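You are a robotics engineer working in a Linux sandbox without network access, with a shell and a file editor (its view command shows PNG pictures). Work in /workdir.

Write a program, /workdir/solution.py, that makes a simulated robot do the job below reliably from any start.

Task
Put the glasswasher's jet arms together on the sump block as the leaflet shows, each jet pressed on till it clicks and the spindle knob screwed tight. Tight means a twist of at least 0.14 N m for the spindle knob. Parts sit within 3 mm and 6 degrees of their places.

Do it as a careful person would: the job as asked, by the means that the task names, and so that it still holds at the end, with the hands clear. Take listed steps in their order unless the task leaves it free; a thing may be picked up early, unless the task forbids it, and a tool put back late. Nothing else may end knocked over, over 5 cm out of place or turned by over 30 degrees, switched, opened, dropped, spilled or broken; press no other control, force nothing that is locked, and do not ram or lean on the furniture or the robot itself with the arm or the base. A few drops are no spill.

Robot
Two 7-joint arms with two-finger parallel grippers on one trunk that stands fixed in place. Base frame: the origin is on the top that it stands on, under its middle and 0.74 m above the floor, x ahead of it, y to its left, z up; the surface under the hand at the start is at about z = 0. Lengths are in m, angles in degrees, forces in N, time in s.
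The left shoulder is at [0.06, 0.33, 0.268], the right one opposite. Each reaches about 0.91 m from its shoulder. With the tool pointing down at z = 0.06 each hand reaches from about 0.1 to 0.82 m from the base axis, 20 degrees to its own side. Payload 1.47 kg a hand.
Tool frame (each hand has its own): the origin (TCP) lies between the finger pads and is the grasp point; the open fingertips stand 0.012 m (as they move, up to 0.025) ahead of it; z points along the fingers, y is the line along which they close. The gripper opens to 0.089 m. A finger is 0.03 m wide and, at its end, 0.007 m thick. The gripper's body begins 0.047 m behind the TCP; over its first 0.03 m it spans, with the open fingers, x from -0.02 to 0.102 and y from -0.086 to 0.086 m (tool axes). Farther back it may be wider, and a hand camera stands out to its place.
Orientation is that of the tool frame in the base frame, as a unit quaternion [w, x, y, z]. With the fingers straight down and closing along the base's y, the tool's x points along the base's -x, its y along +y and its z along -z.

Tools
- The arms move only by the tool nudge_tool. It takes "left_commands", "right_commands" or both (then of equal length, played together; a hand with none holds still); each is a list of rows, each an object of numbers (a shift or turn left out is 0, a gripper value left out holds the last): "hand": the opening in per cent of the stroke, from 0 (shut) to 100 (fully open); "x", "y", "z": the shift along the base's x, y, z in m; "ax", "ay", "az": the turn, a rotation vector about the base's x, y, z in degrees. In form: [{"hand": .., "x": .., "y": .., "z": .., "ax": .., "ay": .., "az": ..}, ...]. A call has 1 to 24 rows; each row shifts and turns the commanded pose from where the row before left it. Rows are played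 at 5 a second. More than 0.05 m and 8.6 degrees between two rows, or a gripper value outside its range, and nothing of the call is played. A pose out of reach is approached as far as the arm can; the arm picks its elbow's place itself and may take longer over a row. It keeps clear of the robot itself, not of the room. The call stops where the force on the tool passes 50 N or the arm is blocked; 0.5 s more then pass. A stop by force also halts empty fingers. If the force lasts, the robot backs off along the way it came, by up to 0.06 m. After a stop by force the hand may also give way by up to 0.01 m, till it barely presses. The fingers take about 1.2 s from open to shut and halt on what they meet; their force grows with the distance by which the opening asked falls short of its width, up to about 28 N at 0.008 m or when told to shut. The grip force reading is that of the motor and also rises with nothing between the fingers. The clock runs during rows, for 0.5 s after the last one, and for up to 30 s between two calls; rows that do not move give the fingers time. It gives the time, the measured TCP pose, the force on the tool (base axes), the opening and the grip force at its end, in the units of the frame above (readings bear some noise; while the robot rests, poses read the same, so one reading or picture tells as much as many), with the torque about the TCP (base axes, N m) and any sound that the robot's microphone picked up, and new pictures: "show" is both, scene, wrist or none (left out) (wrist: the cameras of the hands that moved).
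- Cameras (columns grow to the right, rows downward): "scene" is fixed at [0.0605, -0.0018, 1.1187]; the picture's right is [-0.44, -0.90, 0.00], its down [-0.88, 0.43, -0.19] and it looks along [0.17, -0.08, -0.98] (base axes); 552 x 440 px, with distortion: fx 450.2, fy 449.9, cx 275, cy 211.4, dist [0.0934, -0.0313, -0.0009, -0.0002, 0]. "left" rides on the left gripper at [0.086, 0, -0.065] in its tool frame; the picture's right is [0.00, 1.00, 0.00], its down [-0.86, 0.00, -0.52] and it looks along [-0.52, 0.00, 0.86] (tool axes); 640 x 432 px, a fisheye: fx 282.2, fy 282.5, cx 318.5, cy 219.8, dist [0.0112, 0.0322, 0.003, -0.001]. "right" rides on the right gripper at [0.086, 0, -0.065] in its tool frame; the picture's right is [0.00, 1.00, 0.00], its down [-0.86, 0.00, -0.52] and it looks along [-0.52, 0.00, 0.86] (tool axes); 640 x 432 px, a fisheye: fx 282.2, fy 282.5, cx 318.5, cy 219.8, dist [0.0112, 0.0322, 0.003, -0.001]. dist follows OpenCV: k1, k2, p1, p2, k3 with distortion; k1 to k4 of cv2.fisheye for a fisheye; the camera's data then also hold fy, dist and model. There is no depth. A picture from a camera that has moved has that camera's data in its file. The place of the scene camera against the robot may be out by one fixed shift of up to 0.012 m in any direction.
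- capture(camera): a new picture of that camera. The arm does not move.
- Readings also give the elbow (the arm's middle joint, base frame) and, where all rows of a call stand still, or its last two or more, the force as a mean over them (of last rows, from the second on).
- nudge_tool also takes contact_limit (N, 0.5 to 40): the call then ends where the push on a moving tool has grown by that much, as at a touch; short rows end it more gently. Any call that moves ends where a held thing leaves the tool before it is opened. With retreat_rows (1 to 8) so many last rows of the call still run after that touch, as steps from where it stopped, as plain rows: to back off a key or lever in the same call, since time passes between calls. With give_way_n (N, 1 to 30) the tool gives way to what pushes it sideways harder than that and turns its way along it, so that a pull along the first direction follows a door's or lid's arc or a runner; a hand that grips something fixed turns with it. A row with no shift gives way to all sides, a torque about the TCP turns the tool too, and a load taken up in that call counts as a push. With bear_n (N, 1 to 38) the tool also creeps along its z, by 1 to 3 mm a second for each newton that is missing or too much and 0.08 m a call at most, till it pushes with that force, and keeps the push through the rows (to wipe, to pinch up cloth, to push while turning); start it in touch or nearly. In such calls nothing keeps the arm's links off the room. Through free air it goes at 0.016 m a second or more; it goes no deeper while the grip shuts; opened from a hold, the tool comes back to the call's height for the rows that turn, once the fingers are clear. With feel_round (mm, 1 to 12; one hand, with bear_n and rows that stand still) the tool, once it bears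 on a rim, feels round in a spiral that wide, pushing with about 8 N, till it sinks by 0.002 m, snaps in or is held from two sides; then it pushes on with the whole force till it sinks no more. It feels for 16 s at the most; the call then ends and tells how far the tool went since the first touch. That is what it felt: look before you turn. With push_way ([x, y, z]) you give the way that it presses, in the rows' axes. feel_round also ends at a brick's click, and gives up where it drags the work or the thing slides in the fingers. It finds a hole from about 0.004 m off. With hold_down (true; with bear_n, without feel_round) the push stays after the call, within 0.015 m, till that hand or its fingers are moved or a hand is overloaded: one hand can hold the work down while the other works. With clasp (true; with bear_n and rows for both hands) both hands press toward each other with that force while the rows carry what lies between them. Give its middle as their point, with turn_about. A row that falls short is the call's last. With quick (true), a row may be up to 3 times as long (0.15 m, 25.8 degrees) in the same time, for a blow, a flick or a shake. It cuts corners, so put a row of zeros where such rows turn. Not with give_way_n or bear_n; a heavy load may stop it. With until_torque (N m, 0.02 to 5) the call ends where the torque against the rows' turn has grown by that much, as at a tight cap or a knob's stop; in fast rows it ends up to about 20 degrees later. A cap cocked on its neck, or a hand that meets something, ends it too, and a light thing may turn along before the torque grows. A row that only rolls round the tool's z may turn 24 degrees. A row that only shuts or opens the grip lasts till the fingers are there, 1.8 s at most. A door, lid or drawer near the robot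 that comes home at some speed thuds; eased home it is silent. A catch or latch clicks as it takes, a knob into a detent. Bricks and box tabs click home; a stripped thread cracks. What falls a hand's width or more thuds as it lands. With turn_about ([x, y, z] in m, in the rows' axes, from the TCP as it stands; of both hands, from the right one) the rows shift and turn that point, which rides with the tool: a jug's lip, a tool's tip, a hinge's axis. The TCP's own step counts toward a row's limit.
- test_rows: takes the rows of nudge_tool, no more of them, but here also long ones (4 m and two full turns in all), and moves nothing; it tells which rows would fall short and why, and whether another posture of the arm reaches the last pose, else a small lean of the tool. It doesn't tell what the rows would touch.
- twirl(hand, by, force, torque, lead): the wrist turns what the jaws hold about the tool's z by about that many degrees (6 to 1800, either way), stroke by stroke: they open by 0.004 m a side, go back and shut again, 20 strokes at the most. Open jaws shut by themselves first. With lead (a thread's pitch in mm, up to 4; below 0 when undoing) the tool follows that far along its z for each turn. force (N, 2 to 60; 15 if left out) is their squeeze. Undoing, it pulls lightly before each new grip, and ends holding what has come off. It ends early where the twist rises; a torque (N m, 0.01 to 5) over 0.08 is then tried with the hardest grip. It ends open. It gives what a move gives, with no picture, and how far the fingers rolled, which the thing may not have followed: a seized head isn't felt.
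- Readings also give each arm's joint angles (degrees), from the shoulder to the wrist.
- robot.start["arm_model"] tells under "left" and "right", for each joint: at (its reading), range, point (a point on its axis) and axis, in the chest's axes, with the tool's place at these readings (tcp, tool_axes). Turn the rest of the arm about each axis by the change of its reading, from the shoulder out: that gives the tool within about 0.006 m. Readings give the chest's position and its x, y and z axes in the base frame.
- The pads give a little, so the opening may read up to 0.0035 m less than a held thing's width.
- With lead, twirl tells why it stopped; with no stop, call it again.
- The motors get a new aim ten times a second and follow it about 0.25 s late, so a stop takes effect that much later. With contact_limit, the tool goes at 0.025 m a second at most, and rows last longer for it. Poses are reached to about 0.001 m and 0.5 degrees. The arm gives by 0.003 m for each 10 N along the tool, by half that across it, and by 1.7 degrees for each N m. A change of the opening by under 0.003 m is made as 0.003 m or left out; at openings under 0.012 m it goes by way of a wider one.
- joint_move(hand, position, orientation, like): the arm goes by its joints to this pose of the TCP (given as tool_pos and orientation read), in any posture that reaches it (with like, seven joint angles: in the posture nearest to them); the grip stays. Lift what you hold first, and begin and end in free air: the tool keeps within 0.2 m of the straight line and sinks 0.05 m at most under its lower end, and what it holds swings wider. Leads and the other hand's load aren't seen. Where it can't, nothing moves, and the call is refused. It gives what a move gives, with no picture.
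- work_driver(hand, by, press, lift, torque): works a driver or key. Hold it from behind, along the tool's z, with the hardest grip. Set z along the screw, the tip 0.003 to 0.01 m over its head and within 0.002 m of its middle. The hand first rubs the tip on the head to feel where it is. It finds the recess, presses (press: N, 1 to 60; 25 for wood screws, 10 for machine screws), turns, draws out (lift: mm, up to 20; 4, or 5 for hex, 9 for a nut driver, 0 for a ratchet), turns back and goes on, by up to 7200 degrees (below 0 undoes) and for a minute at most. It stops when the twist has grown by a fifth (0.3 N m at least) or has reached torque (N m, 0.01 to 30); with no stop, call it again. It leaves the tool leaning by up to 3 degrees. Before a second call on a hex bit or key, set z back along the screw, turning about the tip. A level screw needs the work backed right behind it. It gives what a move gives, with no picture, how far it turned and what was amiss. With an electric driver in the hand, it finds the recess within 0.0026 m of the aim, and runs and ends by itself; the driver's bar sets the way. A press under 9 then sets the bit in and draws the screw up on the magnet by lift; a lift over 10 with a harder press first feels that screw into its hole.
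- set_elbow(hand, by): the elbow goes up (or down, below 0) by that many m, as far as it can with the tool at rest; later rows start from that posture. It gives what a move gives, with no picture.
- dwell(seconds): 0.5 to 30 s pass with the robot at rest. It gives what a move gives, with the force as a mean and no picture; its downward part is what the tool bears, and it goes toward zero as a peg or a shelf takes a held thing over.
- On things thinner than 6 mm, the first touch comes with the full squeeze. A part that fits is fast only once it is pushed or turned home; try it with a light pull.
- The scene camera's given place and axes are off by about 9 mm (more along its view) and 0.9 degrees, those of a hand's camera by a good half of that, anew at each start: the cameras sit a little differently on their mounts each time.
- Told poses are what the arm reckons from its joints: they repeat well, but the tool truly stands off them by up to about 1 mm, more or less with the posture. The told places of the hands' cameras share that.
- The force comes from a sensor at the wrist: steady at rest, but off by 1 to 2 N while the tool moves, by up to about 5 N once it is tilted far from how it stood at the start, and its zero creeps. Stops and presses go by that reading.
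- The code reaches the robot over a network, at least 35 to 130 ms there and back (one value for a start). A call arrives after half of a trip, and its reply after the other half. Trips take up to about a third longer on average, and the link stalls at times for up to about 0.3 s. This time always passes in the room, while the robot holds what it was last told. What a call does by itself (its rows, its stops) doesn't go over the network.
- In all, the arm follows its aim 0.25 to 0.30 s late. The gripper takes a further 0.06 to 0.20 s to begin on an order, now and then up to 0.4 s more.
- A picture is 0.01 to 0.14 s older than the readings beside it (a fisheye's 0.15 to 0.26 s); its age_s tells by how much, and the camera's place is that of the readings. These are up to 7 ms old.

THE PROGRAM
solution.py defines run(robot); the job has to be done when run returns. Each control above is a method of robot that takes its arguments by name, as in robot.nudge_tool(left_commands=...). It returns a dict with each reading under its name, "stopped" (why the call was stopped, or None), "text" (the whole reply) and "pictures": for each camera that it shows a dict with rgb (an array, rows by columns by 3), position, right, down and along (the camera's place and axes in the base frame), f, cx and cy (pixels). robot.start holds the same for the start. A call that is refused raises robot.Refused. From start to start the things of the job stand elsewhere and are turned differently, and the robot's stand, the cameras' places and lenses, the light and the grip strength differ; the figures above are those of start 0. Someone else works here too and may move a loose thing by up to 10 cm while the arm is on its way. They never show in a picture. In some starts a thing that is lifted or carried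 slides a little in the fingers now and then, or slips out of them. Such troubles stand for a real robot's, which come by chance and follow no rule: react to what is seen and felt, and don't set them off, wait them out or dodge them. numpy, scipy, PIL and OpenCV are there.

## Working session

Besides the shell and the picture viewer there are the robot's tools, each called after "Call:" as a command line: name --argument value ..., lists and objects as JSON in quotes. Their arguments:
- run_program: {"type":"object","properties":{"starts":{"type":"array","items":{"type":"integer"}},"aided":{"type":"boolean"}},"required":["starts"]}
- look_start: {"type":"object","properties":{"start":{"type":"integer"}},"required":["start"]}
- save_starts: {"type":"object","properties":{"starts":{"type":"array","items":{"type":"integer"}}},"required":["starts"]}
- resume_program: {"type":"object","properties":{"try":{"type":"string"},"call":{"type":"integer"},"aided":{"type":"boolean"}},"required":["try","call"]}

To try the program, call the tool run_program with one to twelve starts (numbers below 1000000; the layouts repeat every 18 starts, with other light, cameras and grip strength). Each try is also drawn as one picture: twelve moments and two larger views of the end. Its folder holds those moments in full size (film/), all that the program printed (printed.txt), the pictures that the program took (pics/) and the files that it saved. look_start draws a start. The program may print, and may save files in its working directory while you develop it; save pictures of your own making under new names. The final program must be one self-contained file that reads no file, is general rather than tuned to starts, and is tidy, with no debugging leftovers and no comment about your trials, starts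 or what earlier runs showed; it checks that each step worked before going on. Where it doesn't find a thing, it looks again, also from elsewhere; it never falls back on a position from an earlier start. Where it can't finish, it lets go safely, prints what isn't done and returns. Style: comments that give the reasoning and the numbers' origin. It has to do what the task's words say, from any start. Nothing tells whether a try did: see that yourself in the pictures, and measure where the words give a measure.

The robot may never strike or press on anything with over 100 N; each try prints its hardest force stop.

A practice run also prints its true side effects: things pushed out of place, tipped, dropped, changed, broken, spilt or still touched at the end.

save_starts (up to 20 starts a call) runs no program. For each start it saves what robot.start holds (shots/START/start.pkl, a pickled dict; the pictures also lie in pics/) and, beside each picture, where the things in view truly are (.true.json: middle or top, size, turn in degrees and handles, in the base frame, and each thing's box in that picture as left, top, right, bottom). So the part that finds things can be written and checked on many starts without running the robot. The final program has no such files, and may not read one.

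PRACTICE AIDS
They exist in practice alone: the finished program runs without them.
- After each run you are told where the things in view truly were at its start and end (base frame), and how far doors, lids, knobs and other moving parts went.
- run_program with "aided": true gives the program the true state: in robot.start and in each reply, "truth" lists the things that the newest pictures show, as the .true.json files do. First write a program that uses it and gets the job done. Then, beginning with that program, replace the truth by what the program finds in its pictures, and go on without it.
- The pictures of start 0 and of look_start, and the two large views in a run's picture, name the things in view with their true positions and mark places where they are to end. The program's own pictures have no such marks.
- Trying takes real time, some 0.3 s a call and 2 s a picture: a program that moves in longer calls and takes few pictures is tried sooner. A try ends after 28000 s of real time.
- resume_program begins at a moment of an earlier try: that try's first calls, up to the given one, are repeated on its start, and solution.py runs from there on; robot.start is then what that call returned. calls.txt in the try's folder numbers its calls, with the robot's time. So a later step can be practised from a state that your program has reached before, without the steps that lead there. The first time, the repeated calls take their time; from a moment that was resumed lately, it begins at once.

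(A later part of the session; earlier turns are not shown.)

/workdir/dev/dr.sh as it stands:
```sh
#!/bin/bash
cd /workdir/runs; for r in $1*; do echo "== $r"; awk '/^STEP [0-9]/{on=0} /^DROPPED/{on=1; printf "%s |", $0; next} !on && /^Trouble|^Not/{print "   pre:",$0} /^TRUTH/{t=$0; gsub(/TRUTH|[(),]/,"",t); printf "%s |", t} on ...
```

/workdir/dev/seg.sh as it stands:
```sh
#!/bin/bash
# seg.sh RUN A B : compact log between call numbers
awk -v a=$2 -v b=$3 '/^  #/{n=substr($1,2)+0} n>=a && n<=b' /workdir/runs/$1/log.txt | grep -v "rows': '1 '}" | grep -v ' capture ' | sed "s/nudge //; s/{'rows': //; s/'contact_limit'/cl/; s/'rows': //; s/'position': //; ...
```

```bash
cd /workdir && dev/dr.sh 039; W=150 dev/seg.sh 039_start132 0 80 | head -100
```

```text
== 039_start132
DROPPED | P(l,t0,l-0) [[0.382 0.218 0.014] 160] | P(l,t0,l-0) [[0.371 0.221 0.014] 180] | {the wash arm is not where it was.} P(l,t0,l-0) [[0.371 0.221 0.014] 180] | => True
mount left [-1.206 2.154 -4.482 -0.124 0.517 -0.139]
mount right [ 4.593 0.096 -2.034 0.18 -0.094 -0.192]
STEP 0
DROPPED
 #1 joint r {[0.174 -0.575 0.33] -> [173.6 -574.5 329.7] F[-0.4 0.4 0.2] w88.5 g0 
 #2 joint l {[0.386 0.218 0.29] -> [386.0 217.6 290.4] F[0.4 -0.5 0.0] w88.8 g0 
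 #3 l 1 hand=63 -> [385.7 217.7 290.3] F[0.0 -0.5 -0.2] w55.7 g0 
PICK wash arm left [0.386 0.218 0. ] tilt 0 yaw 72 lean -0
 #5 l 5 z-196.2 -> [385.1 217.6 94.1] F[0.3 -0.6 0.2] w55.7 g0 
FIT fit_loose_arm wash arm d[0.5 2.1 0. ] r[0. 0. 0.] at [386.2 219.7 0. ] yaw 72.2 worth 0.49 
FIT fit_loose_arm wash arm d[-1.4 6. -1.4] r[19.3 -0.2 -0. ] at [379.6 218.1 6.6] yaw 72.1 worth 0.71 
FIT fit_loose_arm wash arm d[-0.3 1. 0. ] r[-0. 0.5 -0.2] at [375.2 220.7 21.9] yaw 72.6 worth 0.18 
FIT fit_loose_arm wash arm d[ 0.2 -0.7 0. ] r[-0. -0.2 -0.2] at [395.9 214.6 21.9] yaw -108.0 worth 0.17 
FIT fit_loose_arm wash arm d[-5. 3.9 0. ] r[-3.6 -4.1 -2.5] at [374.7 215.9 29.1] yaw 71.5 worth 0.38 
FIT fit_loose_arm wash arm d[-4.1 3.9 0. ] r[5.6 4.2 4. ] at [386.5 213.1 29.1] yaw -108.7 worth 0.42 
FIT fit_loose_arm wash arm d[-2.5 -2.9 0. ] r[ 0.6 0.3 -0. ] at [384.3 215.4 26.3] yaw 72.3 worth 0.58 
FIT fit_loose_arm wash arm d[-2.1 2.9 0. ] r[1.3 0.1 0. ] at [385.7 215.4 26.3] yaw -107.8 worth 0.89 
 #8 l 5 z+196.2 -> [385.4 217.5 290.1] F[0.4 -0.9 -0.2] w55.7 g0 
 #9 joint l {[0.418 0.205 0.29] -> [418.0 204.9 290.3] F[0.1 -0.6 -0.1] w55.7 g0 
 #10 l 1 hand=0 -> [417.9 204.9 290.2] F[0.2 -0.4 -0.2] w0.0 g20 
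 #12 l 5 z-199.5 -> [417.2 205.2 90.2] F[0.0 -0.2 -0.4] w0.0 g21 
 #13 l {cl: 5 1 z-40 -> [417.5 205.4 50.6] F[0.2 -0.7 0.3] w0.0 g21 
 #14 l {cl: 20 16 x+11.3 y-3.7 z-18.6 -> [429.9 201.0 32.0] F[0.1 -0.4 -0.3] w0.0 g20 
 #15 l 7 z+258.1 -> [428.8 201.8 290.6] F[0.6 -0.4 -0.3] w0.0 g20 
TRUTH [([0.382 0.218 0.014] 160)]
 #16 joint l {[0.411 0.207 0.29] -> [410.8 207.4 290.4] F[0.3 -0.5 -0.3] w0.0 g20 
 #17 l 1 hand=63 -> [410.9 207.3 290.4] F[0.4 -0.6 -0.3] w55.7 g0 
PICK wash arm left [0.411 0.207 0. ] tilt 0 yaw 72 lean -0
 #19 l 5 z-196.2 -> [410.4 207.5 93.6] F[0.2 -0.6 -0.1] w55.7 g0 
FIT fit_loose_arm wash arm d[-9.4 3.8 0. ] r[ 0. 0. -1.2] at [401.3 211.1 0. ] yaw -109.0 worth 0.12 
FIT fit_loose_arm wash arm d[ 7.4 -10. -8. ] r[ 3.7 -1.4 2.6] at [398.8 203.4 -0. ] yaw -105.3 worth 0.14 
FIT fit_loose_arm wash arm d[ -8.3 -11.9 0. ] r[-0. 1.5 4.2] at [411.3 215.9 21.9] yaw -106.3 worth 0.25 
FIT fit_loose_arm wash arm d[-0.1 1.2 0. ] r[-0. 1.4 0.1] at [402.4 210.1 21.9] yaw 73.6 worth 0.07 
FIT fit_loose_arm wash arm d[ 2. -0.4 0. ] r[0.8 0.2 0.1] at [415.4 203.7 29.1] yaw -107.8 worth 0.09 
FIT fit_loose_arm wash arm d[ 3. -1.8 0. ] r[-9.2 0.1 0.6] at [402.2 206.9 29.1] yaw 71.8 worth 0.11 
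FIT fit_loose_arm wash arm d[-9.4 -6. 0. ] r[-1.4 5.9 4.6] at [411.3 217.1 26.3] yaw -109.9 worth 0.29 
FIT fit_loose_arm wash arm d[-0. -0.2 0. ] r[-1.9 0.3 0.3] at [407.1 208.5 26.3] yaw 72.0 worth 0.07 
TRUTH [([0.371 0.221 0.014] 180)]
Trouble: the wash arm is not where it was.
 #22 l 5 z+196.2 -> [410.6 207.2 290.7] F[0.0 0.0 -0.1] w55.7 g0 
 #23 joint l {[0.35 0.25 0.28] -> [349.4 250.2 280.3] F[0.2 -0.4 -0.2] w55.7 g0 
 #24 l 1 hand=100 -> [349.5 250.1 280.4] F[0.4 -0.5 0.1] w88.8 g0 
 #27 joint l {[0.45 0.1 0.28] -> [449.8 99.5 279.5] F[0.3 -0.3 -0.3] w88.8 g0 
 #28 l 1 hand=100 -> [449.8 100.0 279.7] F[0.1 -0.4 -0.2] w88.8 g0 
 #31 joint l {[0.42 0.22 0.28] -> [420.1 220.2 280.0] F[0.3 -0.4 -0.2] w88.8 g0 
 #32 l 1 hand=100 -> [420.3 219.8 280.0] F[0.3 -0.7 -0.1] w88.8 g0 
 #35 joint l {[0.3 0.05 0.28] -> [299.6 49.1 279.8] F[0.1 -0.3 -0.3] w88.8 g0 
 #36 l 1 hand=100 -> [300.0 50.2 279.5] F[0.2 -0.3 -0.1] w88.8 g0 
 #39 joint l {[0.33 0.05 0.28] -> [329.9 49.8 280.2] F[0.1 -0.4 -0.1] w88.8 g0 
 #40 l 1 hand=100 -> [329.9 49.9 280.2] F[0.2 -0.6 -0.2] w88.8 g0 
 #43 joint l {[0.314 0.422 0.33] -> [313.2 422.2 329.7] F[0.4 -0.5 -0.1] w88.8 g0 
 #44 joint r {[0.33 -0.45 0.28] -> [330.3 -449.5 280.2] F[-0.5 0.2 0.2] w88.5 g0 
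 #45 r 1 hand=100 -> [330.2 -449.8 280.4] F[-0.6 0.2 0.2] w88.5 g0 
 #48 joint r {[0.33 -0.3 0.28] -> [329.8 -299.9 280.0] F[-0.6 0.3 0.1] w88.5 g0 
 #49 r 1 hand=100 -> [329.9 -300.0 280.0] F[-0.7 0.3 0.1] w88.5 g0 
 #52 joint r {[0.3 -0.15 0.28] -> [299.5 -149.1 279.8] F[-0.6 0.4 0.2] w88.5 g0 
 #53 r 1 hand=100 -> [299.5 -149.5 279.9] F[-0.5 0.4 0.4] w88.5 g0 
 #56 joint r {[0.42 -0.42 0.28] -> [419.8 -419.6 280.2] F[-0.4 0.4 0.2] w88.5 g0 
 #57 r 1 hand=100 -> [419.8 -419.6 280.2] F[-0.4 0.4 0.4] w88.5 g0 
FIT fit_block block d[ 0.1 -0. 0. ] r[ 0. 0. -0.1] at [ 325.8 -217.1 0. ] yaw -90.0 worth 0.81 
SURVEY block [ 326 -217] -90; leaflet [ 504 -132] 0; wash arm [371 223] 73; rinse arm [ 332 -539] 135; spindle knob [ 522 -437]; overflow pipe [ 219 -
 #60 joint r {[0.174 -0.575 0.33] -> [174.8 -575.2 329.9] F[-0.7 0.6 0.4] w88.5 g0 
 #61 joint l {[0.371 0.223 0.29] -> [371.9 223.0 289.5] F[0.2 -0.4 -0.2] w88.8 g0 
 #62 l 1 hand=63 -> [371.9 223.0 290.4] F[0.1 -0.2 0.0] w55.7 g0 
PICK wash arm left [0.371 0.223 0. ] tilt 0 yaw 73 lean -0
 #64 l 5 z-196.2 -> [370.9 223.2 94.0] F[-0.1 -0.5 -0.8] w55.7 g0 
FIT fit_loose_arm wash arm d[0.1 1.6 0. ] r[0. 0. 0.3] at [371.5 224.7 0. ] yaw 73.1 worth 0.44 
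FIT fit_loose_arm wash arm d[-2.4 -0.4 -1.6] r[ 0.2 -0.1 0.2] at [371. 220.7 6.4] yaw 73.0 worth 0.66 
FIT fit_loose_arm wash arm d[ 8.4 -5. 0. ] r[ 0. -0.4 -4.6] at [369.1 232.6 21.9] yaw 72.4 worth 0.24 
FIT fit_loose_arm wash arm d[ 0.4 -0.2 0. ] r[ 0. -0. 1.9] at [381.2 220.4 21.9] yaw -107.3 worth 0.14 
FIT fit_loose_arm wash arm d[-2.7 1.7 0. ] r[-0.5 -6.2 -3.7] at [363.2 222.8 29.1] yaw 71.8 worth 0.30 
FIT fit_loose_arm wash arm d[-0.9 0.4 0. ] r[-5.2 0.4 0.5] at [376.6 220.5 29.1] yaw -107.3 worth 0.21 
FIT fit_loose_arm wash arm d[-1.9 -3. 0. ] r[10.8 -0.1 0.1] at [370.3 221.4 26.3] yaw 72.7 worth 0.60 
FIT fit_loose_arm wash arm d[-0.5 2.7 0. ] r[12.8 -0.5 -0.5] at [372.1 222.3 26.3] yaw -106.9 worth 0.66 
 #68 l 1 x-0.3 y-2.4 z-26.3 az+0.2 -> [371.2 220.5 67.5] F[0.2 -0.6 0.0] w55.7 g0 
 #69 l {cl: 5 1 z-34.3 -> [371.0 220.7 33.4] F[0.2 -0.4 -0.1] w55.7 g0 
 #70 l 1 hand=0 -> [371.0 220.7 33.5] F[0.1 -0.6 0.3] w44.0 g27 
 #71 l 7 z+256.8 -> [370.7 220.9 289.5] F[0.2 -0.4 -2.7] w44.0 g28 
TRUTH [([0.371 0.221 0.014] 180)]
FIT check_load wash arm d[-0.1 -0. 0. ] r[-0. 0.5 -0. ] at [370.7 220.8 263.1] yaw 73.0 worth 0.39 
FIT rival wash arm d[-0.1 -0.3 0.1] r[-0. 0.4 -0.2] at [370.9 220.7 263.2] yaw 72.8 worth 0.43 
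RESULT True
cpu 22
```

```bash
cd /workdir && cat src/b_kit.py src/c_gripper.py
```

```text
# ----------------------------------------------------------------------------------- the kit
# Sizes were measured in calibrated hand-camera pictures. A part's place is the middle of its foot.

@dataclass(frozen=True)
class Round:
    """A turned part."""
    name: str
    count: int
    colour: str
    profile: tuple      # (radius, height) in mm, from the foot up
    bore: float         # radius of the hole in its top
    grip: float         # height of the fingertips over its foot when it is held
    tilts: tuple = (90,)    # how else it can come to rest after a fall

    @property
    def radius(self):
        return max(radius for radius, _ in self.profile) / 1000

    @property
    def height(self):
        return self.profile[-1][1] / 1000


@dataclass(frozen=True)
class JetArm:
    """A tapered bar with a round hub, nipples on top and a coloured cap on each end."""
    name: str
    count: int
    colour: str
    radius: float       # of the hub
    height: float
    reach: float        # from the hub's middle to the cap
    half_widths: tuple  # at the hub and at the cap
    nipples: tuple      # their distances from the hub's middle, on either side
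    nipple_radius: float
    play: float         # the degrees by which it can rock on the spindle
    grip: float
    bore: float = 0.0065
    tilts: tuple = (90, 142, 159)   # after a fall it may lie on its side, or askew on its nipples

    @property
    def profile(self):
        """Its cross-section, given like that of a turned part."""
        return 1000 * np.array([(self.radius, 0), (self.radius, self.height),
                                (self.nipple_radius, self.height + NIPPLE_HEIGHT)])

    def width_at(self, x):
        return 2 * np.interp(x, (self.radius, self.reach), self.half_widths)


PIPE = Round("overflow pipe", 1, "black", ((11.9, 0.7), (11.9, 51.7)), 0.0088, 0.033)
FILTER = Round("filter", 1, "yellow", ((22.4, 0.7), (22.4, 38), (24.8, 38), (24.8, 49.5)), 0.0195, 0.032,
               (86, 180))
RING = Round("slip ring", 2, "white", ((17, 0.3), (17, 8.6)), 0.0065, 0.001)
SPACER = Round("spacer", 1, "green", ((12.9, 0.3), (12.9, 21.5)), 0.0064, 0.004)
KNOB = Round("spindle knob", 1, "black", ((7.7, 0.2), (7.7, 5.2), (14.3, 5.2), (14.3, 14.8)), 0.0042,
             0.002, (90, 180))
BLUE_JET = Round("blue jet", 6, "blue", ((8.85, 0.4), (8.85, 11.6), (4, 17.1)), 0.0014, 0.002,
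                 (90, 133, 180))
RED_JET = Round("red jet", 2, "red", ((7.75, 0.3), (7.75, 10.5), (4, 17.1)), 0.0014, 0.002,
                (90, 122, 180))
WASH_ARM = JetArm("wash arm", 1, "blue", 0.0219, 0.0198, 0.134, (0.0175, 0.0131),
                  (0.048, 0.084, 0.120), 0.0039, 3.8, 0.003)
RINSE_ARM = JetArm("rinse arm", 1, "red", 0.0159, 0.0138, 0.113, (0.0116, 0.0081),
                   (0.100,), 0.0029, 7.3, 0.002)
ROUND_KINDS = (FILTER, BLUE_JET, RED_JET, SPACER, RING, PIPE, KNOB)

NIPPLE_HEIGHT = 0.0061
CAP_LENGTH = 0.007

# The sump block: its origin is on the bench under the spindle, its x points to the filter's well.
BLOCK_HALF = (0.105, 0.055)
BLOCK_TOP = 0.031
PLATE_RIM, PLATE_TOP = 0.006, 0.005     # its base plate stands out all round
WELL_FLOOR = 0.008
WELLS = {PIPE: (-0.068, 0.0127), FILTER: (0.068, 0.0235)}     # place along x, radius
BOSS_TOP = 0.066
SPINDLE_TOP = 0.156
THREAD_START = 0.1485   # the knob's foot drops this far before it has to be turned
SPINDLE = Round("spindle", 1, "grey", ((6, 0), (6, 156)), 0, 0)
SPINDLE_PROFILE = ((21.4, 31), (19.1, 66), (5.9, 66), (5.9, 139), (4, 139), (4, 154), (3, 156))

FLANGE = Round("foot of an arm's base", 2, "white", ((70, 0), (70, 8)), 0, 0)

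# The leaflet leans back from its front foot.
LEAFLET_WIDTH, LEAFLET_DEPTH, LEAFLET_HEIGHT = 0.42, 0.193, 0.265


@dataclass(eq=False)
class Thing:
    """Something at a known place, with its axes in the base frame."""
    kind: object
    pos: np.ndarray
    rot: np.ndarray

    @property
    def yaw(self):
        """The way its x points; for a turned part that has fallen over, the way its top points."""
        return bearing(self.rot[:, 0]) if isinstance(self.kind, JetArm) else yaw_of(self.rot)

    @property
    def tilt(self):
        return math.degrees(math.acos(np.clip(self.rot[2, 2], -1, 1)))

    @property
    def middle(self):
        return self.carry(self.kind.height / 2 * UP)

    @property
    def fallen(self):
        return self.tilt > 45

    def carry(self, points):
        """From its own frame into the base frame."""
        return self.pos + points @ self.rot.T

    def local(self, points):
        return (points - self.pos) @ self.rot

    def seen_from(self, pos, rot):
        """The same thing in the frame that has this place and these axes."""
        return Thing(self.kind, (self.pos - pos) @ rot, rot.T @ self.rot)

    def bounds(self):
        """The corners of the box round it, in its own frame."""
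        kind = self.kind
        if isinstance(kind, Round):
            corner = vec(kind.radius, kind.radius, kind.height)
        elif isinstance(kind, JetArm):
            corner = vec(kind.reach + CAP_LENGTH, kind.half_widths[0], kind.height)
        else:
            corner = vec(BLOCK_HALF, BLOCK_TOP)
        return corner * (-1, -1, 0), corner


def standing(kind, pos, yaw=0.0):
    return Thing(kind, np.array(pos, float), turn("z", yaw))


def resting(kind, pos, yaw, tilt):
    """A part at rest with its foot over `pos`, so far tilted toward `yaw`, or an arm to the right of it."""
    sine, cosine = math.sin(math.radians(tilt)), math.cos(math.radians(tilt))
    foot = max(radius * sine - z * cosine for radius, z in kind.profile) / 1000 if tilt else 0
    return Thing(kind, vec(pos[:2], foot), turn("z", yaw) @ turn("x" if isinstance(kind, JetArm) else "y", tilt))


def settled(part):
    """How a part comes to rest when it is let go just over the bench."""
    tilts = (0, *part.kind.tilts) if isinstance(part.kind, Round) else (0,)
    return resting(part.kind, part.pos, part.yaw, min(tilts, key=lambda tilt: abs(tilt - part.tilt)))


# ----------------------------------------------------------------------------------- gripper

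STROKE = 0.089


def tip_lead(width):
    """How far the fingertips stand ahead of the TCP.

    Each finger swings on a 55 mm link, which gives the data sheet's 12 mm open and 25 mm at most.
    """
    return math.sqrt(0.055 ** 2 - (width / 2 - 0.009) ** 2) - 0.0297


def gripper_boxes(width):
    """The hand as boxes in the tool frame, each reaching from its front face z back to the wrist.

    Rows are x from, x to, y from, y to, z; sizes as one hand's camera shows the other hand.
    """
    half, tip = width / 2, tip_lead(width)
    finger = [(-0.0165, 0.0165, half, half + 0.007, tip),
              (-0.0165, 0.0165, half, half + 0.014, tip - 0.011),
              (-0.016, 0.016, half, half + 0.028, tip - 0.036),
              (-0.012, 0.012, half, half + 0.042, tip - 0.050),
              (-0.012, 0.012, half, min(half + 0.054, 0.089), tip - 0.060)]
    mirrored = [(x0, x1, -y1, -y0, z) for x0, x1, y0, y1, z in finger]
    body = [(-0.028, 0.028, -0.056, 0.056, -0.046),
            (-0.039, 0.039, -0.056, 0.056, -0.085),
            (0.0, 0.108, -0.017, 0.017, -0.060),       # the camera on its stalk
            (-0.059, 0.0, -0.022, 0.022, -0.078),      # the small box opposite the camera
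            (-0.048, 0.048, -0.048, 0.048, -0.15)]     # the wrist
    return np.array(finger + mirrored + body)


def finger_outline(width):
    """Straight stretches of the fingers' outline against the bench, in the tool frame."""
    stretches = [((-10.0, 0.04, -1.69), (11.0, 0.04, -1.69), 12),       # pad's front edge
                 ((-14.17, 0.04, -5.0), (-14.17, 0.04, -26.0), 12),     # pad's far edge
                 ((16.34, 6.86, -3.0), (16.34, 6.86, -13.0), 8),        # finger's near edge
                 ((16.21, 3.8, -2.85), (16.21, 5.8, -2.85), 3)]         # fingertip
    if width < 0.06:
        stretches.append(((8.31, 13.81, -15.0), (8.31, 13.81, -28.0), 8))  # rib on its back
    tip = vec(0, width / 2, tip_lead(width))
    return join(*(line((tip + np.array(a) / 1000) * side, (tip + np.array(b) / 1000) * side, count)
                  for a, b, count in stretches for side in (vec(1, 1, 1), vec(1, -1, 1))))
```

```bash
cd /workdir && cat src/e_shapes.py src/f_find.py; ls runs/039_start132/pics
```

```text
# ------------------------------------------------------------------------ what things look like

def unobscured(edges, eye, solid):
    """The edges from which the way to the eye does not run through `solid(x, y, z)`."""
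    way = edges[:, :1] + np.linspace(0.001, 0.06, 40)[:, None] * unit(eye - edges[:, :1])
    return edges[~solid(*np.moveaxis(way, -1, 0)).any(1)]


def turned_edges(profile, bore, eye):
    """The edges of a turned part that show from `eye`, both in the part's own frame."""
    radii, heights = np.array(profile, float).T / 1000
    edges = [arc(radius, z) for radius, z in zip(radii, heights)]
    if bore > 0.003:
        edges += [arc(bore, heights[-1], count=20), arc(bore, heights[0], count=20)]
    for r0, z0, r1, z1 in zip(radii, heights, radii[1:], heights[1:]):
        if z1 > z0:
            # The line of sight grazes a cone's flank this far round from the eye's side.
            cosine = (r0 + (r1 - r0) * (eye[2] - z0) / (z1 - z0)) / max(apart(eye, (0, 0)), 1e-6)
            for side in (-1, 1) if abs(cosine) < 1 else ():
                way = heading(bearing(eye) + side * math.degrees(math.acos(cosine)))
                flank = line(r0 * way + z0 * UP, r1 * way + z1 * UP, 3 + int((z1 - z0) / 0.003))
                edges.append(flank[1:-1])

    def solid(x, y, z):
        return ((z > heights[0]) & (z < heights[-1]) & (np.hypot(x, y) > bore)
                & (np.hypot(x, y) < np.interp(z, heights, radii) - 1e-4))

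    return unobscured(join(*edges), eye, solid)


def arm_edges(kind):
    """The outline of a jet arm's top face, with its bore and the tops of its nipples."""
    z, (inner, outer) = kind.height, kind.half_widths
    root = math.sqrt(kind.radius ** 2 - inner ** 2)
    bulge = math.degrees(math.acos(inner / kind.radius)) - 8
    edges = [arc(kind.bore, z, count=24)]
    for a in (-1, 1):
        edges.append(arc(kind.radius, z, 90 * a - bulge, 2 * bulge, 8))
        edges.append(line(vec(a * kind.reach, -0.6 * outer, z), vec(a * kind.reach, 0.6 * outer, z), 5))
        edges += [line(vec(a * root, b * inner, z), vec(a * kind.reach, b * outer, z), 24)[1:-1]
                  for b in (-1, 1)]
        edges += [arc(kind.nipple_radius, z + NIPPLE_HEIGHT, count=10) + vec(a * x, 0, 0)
                  for x in kind.nipples]
    return join(*edges)


def peg_edges(kind, x, eye):
    """The edges of the nipple that stands so far along an arm."""
    profile = [(1000 * kind.nipple_radius, 1000 * z) for z in (kind.height, kind.height + NIPPLE_HEIGHT)]
    return turned_edges(profile, 0, eye - vec(x, 0, 0)) + vec(x, 0, 0)


def nipple_edges(arm, x, view):
    """One nipple and the stretch of the arm's outline next to it."""
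    outline = arm_edges(arm.kind)
    outline = outline[(np.abs(outline[:, 0, 0] - x) < 0.025) & (outline[:, 0, 2] < arm.kind.height + 0.001)]
    return join(outline, peg_edges(arm.kind, x, arm.local(view.pos)))


def fallen_arm_edges(kind, eye):
    """The outlines of both faces and the nipples, as far as they show from `eye`."""
    top = arm_edges(kind)
    top = top[top[:, 0, 2] < kind.height + 0.001]
    nipples = [peg_edges(kind, side * x, eye)[::3] for x in kind.nipples for side in (1, -1)]

    def solid(x, y, z):
        bar = (np.abs(y) < kind.width_at(np.abs(x)) / 2 - 5e-4) & (np.abs(x) < kind.reach)
        return (z > 0) & (z < kind.height) & (bar | (np.hypot(x, y) < kind.radius - 1e-4))

    return unobscured(join(top, top * (1, 1, 0), *nipples), eye, solid)


def block_edges():
    corners = [vec(a * BLOCK_HALF[0], b * BLOCK_HALF[1], BLOCK_TOP)
               for a, b in ((1, 1), (-1, 1), (-1, -1), (1, -1))]
    sides = [line(a, b, 26)[1:-1] for a, b in zip(corners, corners[1:] + corners[:1])]
    return join(*sides, *(arc(radius, BLOCK_TOP) + vec(x, 0, 0) for x, radius in WELLS.values()))


def spindle_edges(block, view):
    """The spindle's thread and the shoulder under it."""
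    edges = turned_edges(((5.9, 124),) + SPINDLE_PROFILE[3:], 0, block.local(view.pos))
    return edges[edges[:, 0, 2] > 0.125]


def edges_of(thing, view):
    eye = thing.local(view.pos)
    if isinstance(thing.kind, Round):
        return turned_edges(thing.kind.profile, thing.kind.bore, eye)
    if isinstance(thing.kind, JetArm):
        return fallen_arm_edges(thing.kind, eye) if thing.fallen else arm_edges(thing.kind)
    return join(block_edges(), turned_edges(SPINDLE_PROFILE, 0, eye))


def fit_thing(views, thing, spread, search=(), axes=np.eye(3), edges=edges_of):
    """Moves a thing's model till it fits the pictures; gives the thing so moved and the fit's worth,
    which is the share of its edges in sight that were found.

    `spread` holds the expected error of its shift along `axes` (m) and of its turn about them
    (degrees), 0 where it is fixed. `search` lists (index, range, step) to be tried as well.
    """
    spread = np.array(spread, float)
    free = spread > 0
    own = {view: edges(thing, view) for view in views}

    def moved(values):
        change = np.zeros(6)
        change[free] = values
        spin = Rotation.from_rotvec(axes @ change[3:], degrees=True).as_matrix()
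        return Thing(thing.kind, thing.pos + axes @ change[:3], spin @ thing.rot)

    def model(view, values):
        return moved(values).carry(own[view])

    values, found, shown = fit_edges(views, model, np.zeros(free.sum()), spread[free])
    if search:
        grids = np.meshgrid(*(np.arange(-span, span + step / 2, step) for _, span, step in search))
        guesses = np.zeros((grids[0].size, 6))
        for (index, _, _), grid in zip(search, grids):
            guesses[:, index] = grid.ravel()
        rival = fit_edges(views, model, best_guess(views, model, guesses[:, free]), spread[free])
        # Among many guesses one may fit by chance, so it has to be clearly better.
        if rival[1] > found + 0.1 * shown:
            values, found, shown = rival[0], rival[1], max(shown, rival[2])
    return moved(values), found / max(shown, 10)


def ramp(value, low, high):
    return np.clip((value - low) / (high - low), 0, 1)


def colour_maps(view):
    """For each colour, how much each pixel is of it (0 to 1).

    Colours are taken as log ratios to the bench's green in the same picture, which cancels
    exposure and colour cast. Against the bench, grey things come out 0.3 less green than red.
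    """
    if view.colours is None:
        logs = np.log(view.rgb + 6)
        ahead = view.pos + view.rot[:, 2] * view.pos[2]
        spots = np.mgrid[-0.25:0.25:0.01, -0.25:0.25:0.01, 0:1].reshape(3, -1).T + ahead * (1, 1, 0)
        samples = view.sample(view.project(spots[view.sees(spots)]), logs)
        greenness = samples[:, 1] - samples[:, 0]
        bench = np.median(samples[greenness > np.percentile(greenness, 85) - 0.12], 0)
        red, green, blue = np.moveaxis(logs - bench, -1, 0)
        over_red, over_blue = green - red, green - blue
        grey = ramp(-over_red, 0.10, 0.20) * ramp(-over_red, -0.75, -0.55) * ramp(
            -np.abs(over_blue), -0.40, -0.25)
        mat = ramp(-np.abs(over_red), -0.20, -0.12) * ramp(-np.abs(over_blue), -0.22, -0.14)
        lit = (mat * ramp(green, -1.0, -0.75)).astype(np.float32)
        # Black plastic is glossy and mirrors the green, so it is told by being darker than the
        # bench right around it.
        shade = green - cv2.blur(lit * green, (61, 61)) / (cv2.blur(lit, (61, 61)) + 0.02)
        dull = ramp(-np.abs(over_red + 0.1), -0.45, -0.30) * ramp(-np.abs(over_blue), -0.35, -0.22)
        view.colours = {
            "bench": lit,
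            "grey": grey,
            "blue": ramp(-over_blue, 0.22, 0.42),
            "red": ramp(-over_red, 0.70, 1.00) * ramp(-over_blue, -0.75, -0.50),
            "yellow": ramp(over_blue, 0.45, 0.75) * ramp(-over_red, 0.20, 0.35),
            "green": ramp(over_blue, 0.18, 0.32) * ramp(over_red, 0.10, 0.25),
            "white": grey * ramp(green, 0.10, 0.30),
            "black": np.maximum(dull * ramp(-shade, 0.40, 0.60), grey * ramp(-shade, 0.15, 0.30))}
    return view.colours


# ------------------------------------------------------------------------------ finding things

# Plans of the bench cover what the hands can reach, in cells of 3 mm.
CELL = 0.003
PLAN = np.moveaxis(np.mgrid[-0.06:0.84:CELL, -0.99:0.90:CELL], 0, -1)


def plan_of(views, z, colours):
    """The named colours on the level z as seen from above, nearer cameras counting for more."""
    points = np.dstack([PLAN, np.full(PLAN.shape[:2], z)])
    sums, total = np.zeros((len(colours),) + PLAN.shape[:2], np.float32), 1e-6
    for view in views:
        pixels = view.project(points)
        weight = (view.sample(pixels, view.open_pixels()) * view.in_frame(pixels)
                  * (view.pos[2] / np.linalg.norm(points - view.pos, axis=-1)) ** 4)
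        total = total + weight
        for layer, colour in zip(sums, colours):
            layer += weight * view.sample(pixels, colour_maps(view)[colour])
    return sums / total


def best_match(layers, pattern, radius, yaws):
    """Lays a pattern on a plan at every place and yaw; gives the best place, yaw and score.

    `pattern(x, y)` lists (layer, region, weight); the score is the weighted mean of the regions.
    """
    cells = int(radius / CELL)
    x, y = np.mgrid[-cells:cells + 1, -cells:cells + 1] * CELL
    best = (None, None, -1.0)
    for yaw in yaws:
        c, s = heading(yaw)[:2]
        score = sum(weight * cv2.filter2D(layers[layer], -1, (region / region.sum()).astype(np.float32),
                                          borderType=cv2.BORDER_CONSTANT)
                    for layer, region, weight in pattern(c * x + s * y, c * y - s * x))
        cell = np.unravel_index(score.argmax(), score.shape)
        if score[cell] > best[2]:
            best = (vec(PLAN[cell], 0), yaw, float(score[cell]))
    return best


def closest(views, pos, count):
    return sorted(views, key=lambda view: not view.sees(pos[None])[0] or apart(view.pos, pos))[:count]


def fit_block(views, block, span):
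    search = ((0, span, 0.002), (1, span, 0.002), (5, 3, 1)) if span else ()
    return fit_thing(closest(views, block.pos, 4), block, (0.003, 0.003, 0, 0, 0, 2), search)


def find_block(views):
    def pattern(x, y):
        out = np.maximum(np.abs(x) - BLOCK_HALF[0], np.abs(y) - BLOCK_HALF[1])
        return [(0, (out < 0) & (out > -0.02), 0.5), (1, (out > 0.004) & (out < 0.025), 0.5)]

    pos, yaw, score = best_match(plan_of(views, BLOCK_TOP, ("grey", "bench")), pattern, 0.16,
                                 range(0, 180, 3))
    if score < 0.6:
        return None
    # Only its two unlike wells tell the block's ends apart.
    fits = [fit_block(views, standing("block", pos, yaw + half_turn), 0.006) for half_turn in (0, 180)]
    return max(fits, key=lambda fit: fit[1])[0]


def find_leaflet(views):
    """Its front foot: a pale strip with bench before it and on both sides."""
    def pattern(x, y):
        beside = np.abs(y) - LEAFLET_WIDTH / 2
        strip = (x > 0) & (x < 0.03)
        return [(0, strip & (beside < 0), 0.35), (1, (x < 0) & (x > -0.03) & (beside < 0), 0.35),
                (1, strip & (beside > 0) & (beside < 0.03), 0.3)]

    pos, yaw, score = best_match(plan_of(views, 0.002, ("grey", "bench")), pattern, 0.25,
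                                 np.arange(-30, 31, 1.5))
    return standing("leaflet", pos, yaw) if score > 0.6 else None


def find_bench(views):
    """The bench top's far end and its two sides, where walls may stand."""
    top = plan_of(views, 0.0, ("bench",))[0] > 0.5
    rows = np.flatnonzero(top.sum(1) * CELL > 0.15)
    columns = np.flatnonzero(top.sum(0) * CELL > 0.15)
    return PLAN[rows[-1], 0, 0], PLAN[0, columns[0], 1], PLAN[0, columns[-1], 1]


def find_jet_arm(views, kind):
    def pattern(x, y):
        beside = np.abs(y) - np.interp(np.abs(x), (0, kind.reach), kind.half_widths)
        beyond = np.abs(x) - kind.reach
        return [(0, (beside < -0.002) & (beyond < 0), 0.4),
                (1, (beside > 0.003) & (beside < 0.012) & (beyond < 0), 0.3),
                (2, (beside < -0.002) & (beyond > 0) & (beyond < CAP_LENGTH), 0.3)]

    layers = plan_of(views, kind.height - 0.002, ("grey", "bench", kind.colour))
    pos, yaw, score = best_match(layers, pattern, 0.15, range(0, 180, 2))
    if score < 0.62:
        return None
    return fit_thing(closest(views, pos, 3), standing(kind, pos, yaw), (0.003, 0.003, 0, 0, 0, 2),
                     ((0, 0.004, 0.002), (1, 0.004, 0.002), (5, 2, 1)))[0]


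def rims_of(profile):
    return join(*(arc(radius / 1000, z / 1000, count=24)[:, 0] for radius, z in profile))


def coloured_rims(view, part):
    """Points round the stretch of a part that has its colour: of the filter, what shows of its collar."""
    if part.kind is not FILTER:
        return part.carry(rims_of(part.kind.profile))
    edges = edges_of(part, view)[:, 0]
    return part.carry(edges[np.hypot(edges[:, 0], edges[:, 1]) > FILTER.radius - 0.001])


def likeness(view, thing):
    """How well a patch of the part's colour fills just the part's outline; None if out of sight."""
    rims = coloured_rims(view, thing)
    if view.sees(rims).mean() < 0.9:
        return None
    pixels = view.project(rims)
    pad = 4 + int(0.006 * view.lens["f"] / np.linalg.norm(thing.pos - view.pos))
    corner = np.maximum(pixels.min(0).astype(int) - pad - 1, 0)
    end = pixels.max(0).astype(int) + pad + 2
    window = np.s_[corner[1]:end[1], corner[0]:end[0]]
    colour, bench = (colour_maps(view)[name][window] for name in (thing.kind.colour, "bench"))

    def filled(outline):
        mask = np.zeros(colour.shape, np.uint8)
        corners = cv2.convexHull(np.round((outline - corner) * 16).astype(np.int32))
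        return cv2.fillConvexPoly(mask, corners, 1, cv2.LINE_8, 4)

    inside = filled(pixels)
    away = cv2.distanceTransform(1 - inside, cv2.DIST_L2, 3)
    around = (away > 1.5) & (away <= pad)
    inside = cv2.erode(inside, np.ones((2, 2), np.uint8))
    if thing.kind is FILTER and thing.local(view.pos)[2] < FILTER.height:
        # Seen from its foot, the mesh hides most of the collar.
        inside &= 1 - filled(view.project(thing.carry(rims_of(FILTER.profile[:2]))))
    elif thing.kind in (RING, FILTER):
        inside &= 1 - filled(view.project(thing.carry(arc(thing.kind.bore, thing.kind.height)[:, 0])))
    if not inside.any() or not around.any():
        return None
    # The bench around it tells a real part from its drawing in the leaflet.
    score = (colour[inside > 0].mean() * max(1 - 2.5 * colour[around].mean(), 0)
             * ramp(bench[around].mean(), 0.0, 0.35))
    if thing.kind is FILTER and thing.fallen:
        # Little of its collar may show, so its grey mesh has to speak for it as well.
        mesh = view.project(thing.carry(line(0.015 * UP, 0.03 * UP, 8)[:, 0]))
        score *= 0.6 + 2 * view.sample(mesh, colour_maps(view)["grey"]).mean()
    return score


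def shifted_to(view, pixel, part, middle=None):
    """The part so shifted on the bench that a point of it, or else its colour, lies behind a pixel."""
    way, middle = view.ray(pixel), coloured_rims(view, part).mean(0) if middle is None else middle
    return Thing(part.kind, part.pos + view.pos + way * (middle[2] - view.pos[2]) / way[2] - middle, part.rot)


def poses_in(view, kind, tilts):
    """How parts of this kind would rest if the patches of their colour were such parts."""
    mask = (colour_maps(view)[kind.colour] * view.open_pixels() > 0.5).astype(np.uint8)
    _, labels, boxes, middles = cv2.connectedComponentsWithStats(mask)
    depth = cv2.distanceTransform(mask, cv2.DIST_L2, 3)
    peaks = np.argwhere((depth == cv2.dilate(depth, np.ones((15, 15)))) & (depth > 3))
    poses = [resting(kind, (0, 0), yaw, tilt) for tilt in tilts
             for yaw in (range(0, 360, 20) if tilt % 180 else (0,))]

    def size(pixel, pixels):
        """The length on the bench of so many pixels, against the part's diameter."""
        way = view.ray(pixel)
        distance = (kind.height / 2 - view.pos[2]) / way[2] if way[2] < -0.3 else 0
        return pixels * distance / view.lens["f"] / (2 * kind.radius)

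    longest = 1.6 * math.hypot(1, kind.height / (2 * kind.radius))
    spots = [(pixel, poses) for box, pixel in zip(boxes[1:], middles[1:])
             if 0.6 < size(pixel, max(box[2:4])) < longest]
    # A part that has merged with a shadow or a neighbour still shows as a bulge of its own width.
    spots += [(vec(u, v), poses[:1]) for v, u in peaks if 0.7 < size(vec(u, v), 2 * depth[v, u]) < 1.4
              and size(vec(u, v), max(boxes[labels[v, u], 2:4])) > longest]
    return [shifted_to(view, pixel, shifted_to(view, pixel, part)) for pixel, parts in spots for part in parts]


def find_round(views, kind, tilts, taken, least):
    """Parts of this kind on the bench with their scores, the best first, clear of `taken` things."""
    rated = []
    for part in (part for view in views for part in poses_in(view, kind, tilts)):
        if any(covers(other, part.middle) for other in taken):
            continue
        scores = [score for view in views if apart(view.pos, part.pos) < 1.8 * view.pos[2]
                  and (score := likeness(view, part)) is not None]
        if scores:
            # Other things hide a part from some sides, so the better half of the views decides.
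            rated.append((np.mean(sorted(scores)[len(scores) // 2:]), part))
    found = []
    for score, part in sorted(rated, key=lambda pair: -pair[0]):
        if score > least and all(apart(part.middle, other.middle) > 1.7 * kind.radius for _, other in found):
            found.append((score, part))
    return found


def patch_outline(view, part):
    """The outline, to a third of a pixel, of the patch of the part's colour that is nearest to it."""
    mask = (colour_maps(view)[part.kind.colour] * view.open_pixels()).astype(np.float32)
    mask = (cv2.resize(mask, None, fx=3, fy=3) > 0.5).astype(np.uint8)
    outlines = [(contour[:, 0] - 1) / 3 for contour in cv2.findContours(
        mask, cv2.RETR_EXTERNAL, cv2.CHAIN_APPROX_NONE)[0] if len(contour) > 150]
    return min(outlines, key=lambda pixels: np.linalg.norm(pixels.mean(0) - view.project(part.middle)),
               default=None)


def match_outline(view, outline, part):
    """Shifts a part onto an outline; gives how far they still differ (px) and the part so shifted.

    They are compared by how far each reaches in 36 directions. Blur may shrink a patch all round.
    """
    ways = unit(arc(1, 0)[:, 0, :2])
    for _ in range(2):
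        pixels = view.project(coloured_rims(view, part))
        gaps = (outline @ ways.T).max(0) - (pixels @ ways.T).max(0)
        shift = 2 * gaps @ ways / len(ways)
        part = shifted_to(view, view.project(part.middle) + shift, part, part.middle)
    return np.std(gaps - ways @ shift) + 0.1 * abs(gaps.mean() + 1), part


def socket_sign(view, part):
    """For a jet whose foot would face the camera, 1 if its dark socket shows and -1 if not; else 0."""
    if part.kind not in (BLUE_JET, RED_JET) or unit(part.local(view.pos))[2] > -0.5:
        return 0
    inner, outer = (view.sample(view.project(part.carry(arc(radius, 0)[:, 0]))).mean()
                    for radius in (0.002, 0.006))
    return 1 if inner < 0.8 * outer else -1


def rests(part, tilt, yaws):
    """The part at rest with this tilt and its middle where it is, in each of the yaws if that matters."""
    for yaw in yaws if tilt % 180 else (part.yaw,):
        pose = resting(part.kind, part.middle, yaw, tilt)
        yield Thing(part.kind, pose.pos + (part.middle - pose.middle) * (1, 1, 0), pose.rot)


def fit_loose(view, part):
    span, spin = max(0.009, part.kind.height / 3 * part.fallen), 5 if 10 < part.tilt < 170 else 0
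    return fit_thing([view], part, (0.003, 0.003, 0, 0, 0, spin), ((0, span, 0.001), (1, span, 0.001)))


def fit_loose_arm(view, arm):
    """Fits an arm as it ought to lie and, unless that is convincing, in all the ways in which it can fall."""
    kind, flat = arm.kind, standing(arm.kind, arm.pos * (1, 1, 0), arm.yaw)
    fits = [fit_thing([view], flat, (0.003, 0.003, 0, 0, 0, 2),
                      ((0, 0.009, 0.001), (1, 0.009, 0.001), (5, 1.8, 0.6)))]
    # An upright arm shows 70 per cent of these edges or more, one that is upside down about half.
    if fits[0][1] < 0.65:
        search = (0, 0.009, 0.003), (1, 0.015, 0.0015), (4, 4, 2), (5, 2.1, 0.7)
        # One of its ends may have come to lie on something else.
        fits.append(fit_thing([view], Thing(kind, flat.pos + 0.008 * UP, flat.rot),
                              (0.002, 0.002, 0.002, 1, 2, 1), search + ((2, 0.008, 0.004),), flat.rot))
        fits += [fit_thing([view], pose, (0.002, 0.002, 0, 2 * (tilt > 90), 1, 1), search, flat.rot)
                 for tilt in kind.tilts for pose in rests(arm, tilt, (arm.yaw, arm.yaw + 180))]

    def rating(fit):
        seen, worth = fit
        if 75 < seen.tilt < 105:
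            # Few edges tell which way the nipples point, but the bench must not show where they are.
            nipples = seen.carry(np.array([vec(side * x, 0, kind.height + NIPPLE_HEIGHT / 2)
                                           for x in kind.nipples for side in (1, -1)]))
            bench = view.sample(view.project(nipples), colour_maps(view)["bench"])[view.sees(nipples)]
            return worth - bench.sum() / max(len(bench), 1)
        # Its two faces look much alike, but it rests flat on the one and askew on the other.
        return worth - (10 < seen.tilt < 130 or seen.tilt > 170)

    return max(fits, key=rating)


def rate_by_edges(view, part):
    """Ways of resting as (rating, worth, part), by the share of their edges that is found."""
    tilts = (0, *part.kind.tilts)
    # Seen from afar and end on, one that lies may have passed for one that stands a little way off.
    nearby = [pose for _, pose in find_round([view], part.kind, tilts, [], 0.4)
              if apart(pose.middle, part.middle) < part.kind.height]
    for pose in chain([part], nearby, *(rests(part, tilt, range(0, 360, 15)) for tilt in tilts)):
        seen, worth = fit_loose(view, pose)
        # Turned end for end, the filter and the knob have much the same edges. The filter's collar
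        # has to be yellow, though, and upside down the knob shows a collar that is hard to find.
        hint = min(likeness(view, seen) or 0, 0.8) if part.kind is FILTER else 0.25 * (seen.tilt > 170)
        yield worth + hint + 0.1 * (pose is part), worth, seen


def rate_by_outline(view, part, outline):
    """Edges that are found speak for a way of resting, an outline that differs speaks against it."""
    seen, worth = fit_loose(view, part)
    fits = [(seen, worth, 0.1 - min(match_outline(view, outline, seen)[0], 1.2))]
    for tilt in (0, *part.kind.tilts):
        poses = rests(part, tilt, range(0, 360, 6))
        misfit, pose = min((match_outline(view, outline, pose) for pose in poses), key=lambda pair: pair[0])
        fits.append((*fit_thing([view], pose, (0.001, 0.001, 0, 0, 0, 0)), -min(misfit, 1.2)))
    return [(worth + bonus + 0.3 * socket_sign(view, seen), worth, seen)
            for seen, worth, bonus in fits if apart(seen.middle, part.middle) < 0.03]


def find_again(view, part):
    """A loose part as a close look shows it, however it rests, or None if it is not there."""
    if isinstance(part.kind, JetArm):
        seen, worth = fit_loose_arm(view, part)
        return seen if worth > 0.4 else None
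    # Black parts merge with their shadows, and of the filter only the collar has a colour.
    outline = None if part.kind in (PIPE, KNOB, FILTER) else patch_outline(view, part)
    rated = rate_by_edges(view, part) if outline is None else rate_by_outline(view, part, outline)
    rating, worth, seen = max(rated, key=lambda entry: entry[0], default=(0, 0, None))
    return seen if worth > 0.4 or rating > 1 else None


def find_crescent(view, arm, x):
    """Shifts an arm along itself till a nipple's side, which is always in shade, is where it shows."""
    radius, foot = arm.kind.nipple_radius, vec(x, 0, arm.kind.height)
    facing = bearing(arm.local(view.pos) - foot)
    side = join(*(arc(radius, z, facing - 50, 100, 7) for z in np.linspace(0.001, 0.0045, 4)))
    beside = join(arc(radius + 0.0012, 0, facing - 90, 180, 14),
                  arc(radius - 0.0012, NIPPLE_HEIGHT, facing - 70, 140, 10))
    shifts = np.arange(-0.004, 0.0041, 0.00025)[:, None] * vec(1, 0, 0)
    dark, light = (np.log(view.sample(view.project(arm.carry(foot + shifts[:, None] + edges[:, 0])))
                          + 10).mean((1, 2)) for edges in (side, beside))
    best = (light - dark).argmax()
    # The side is about 0.3 darker; a tenth of that may be no more than grain.
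    return Thing(arm.kind, arm.carry(shifts[best]), arm.rot) if light[best] - dark[best] > 0.1 else arm


def covers(thing, pos):
    """Whether a place on the bench is taken up by that thing."""
    x, y, _ = thing.local(pos)
    if isinstance(thing.kind, Round):
        return apart(thing.middle, pos) < thing.kind.radius + apart(thing.middle, thing.pos) + 0.005
    if isinstance(thing.kind, JetArm):
        return abs(x) < thing.kind.reach + CAP_LENGTH + 0.008 and abs(y) < thing.kind.radius
    if thing.kind == "leaflet":
        return x > 0 and abs(y) < LEAFLET_WIDTH / 2 + 0.005
    return abs(x) < BLOCK_HALF[0] + PLATE_RIM and abs(y) < BLOCK_HALF[1] + PLATE_RIM


314_right.json
314_right.png
322_left.json
322_left.png
337_left.json
337_left.png
343_left.json
343_left.png
347_left.json
347_left.png
351_left.json
351_left.png
355_left.json
355_left.png
359_left.json
359_left.png
365_right.json
365_right.png
369_right.json
369_right.png
373_right.json
373_right.png
377_right.json
377_right.png
385_left.json
385_left.png
392_left.json
392_left.png
```

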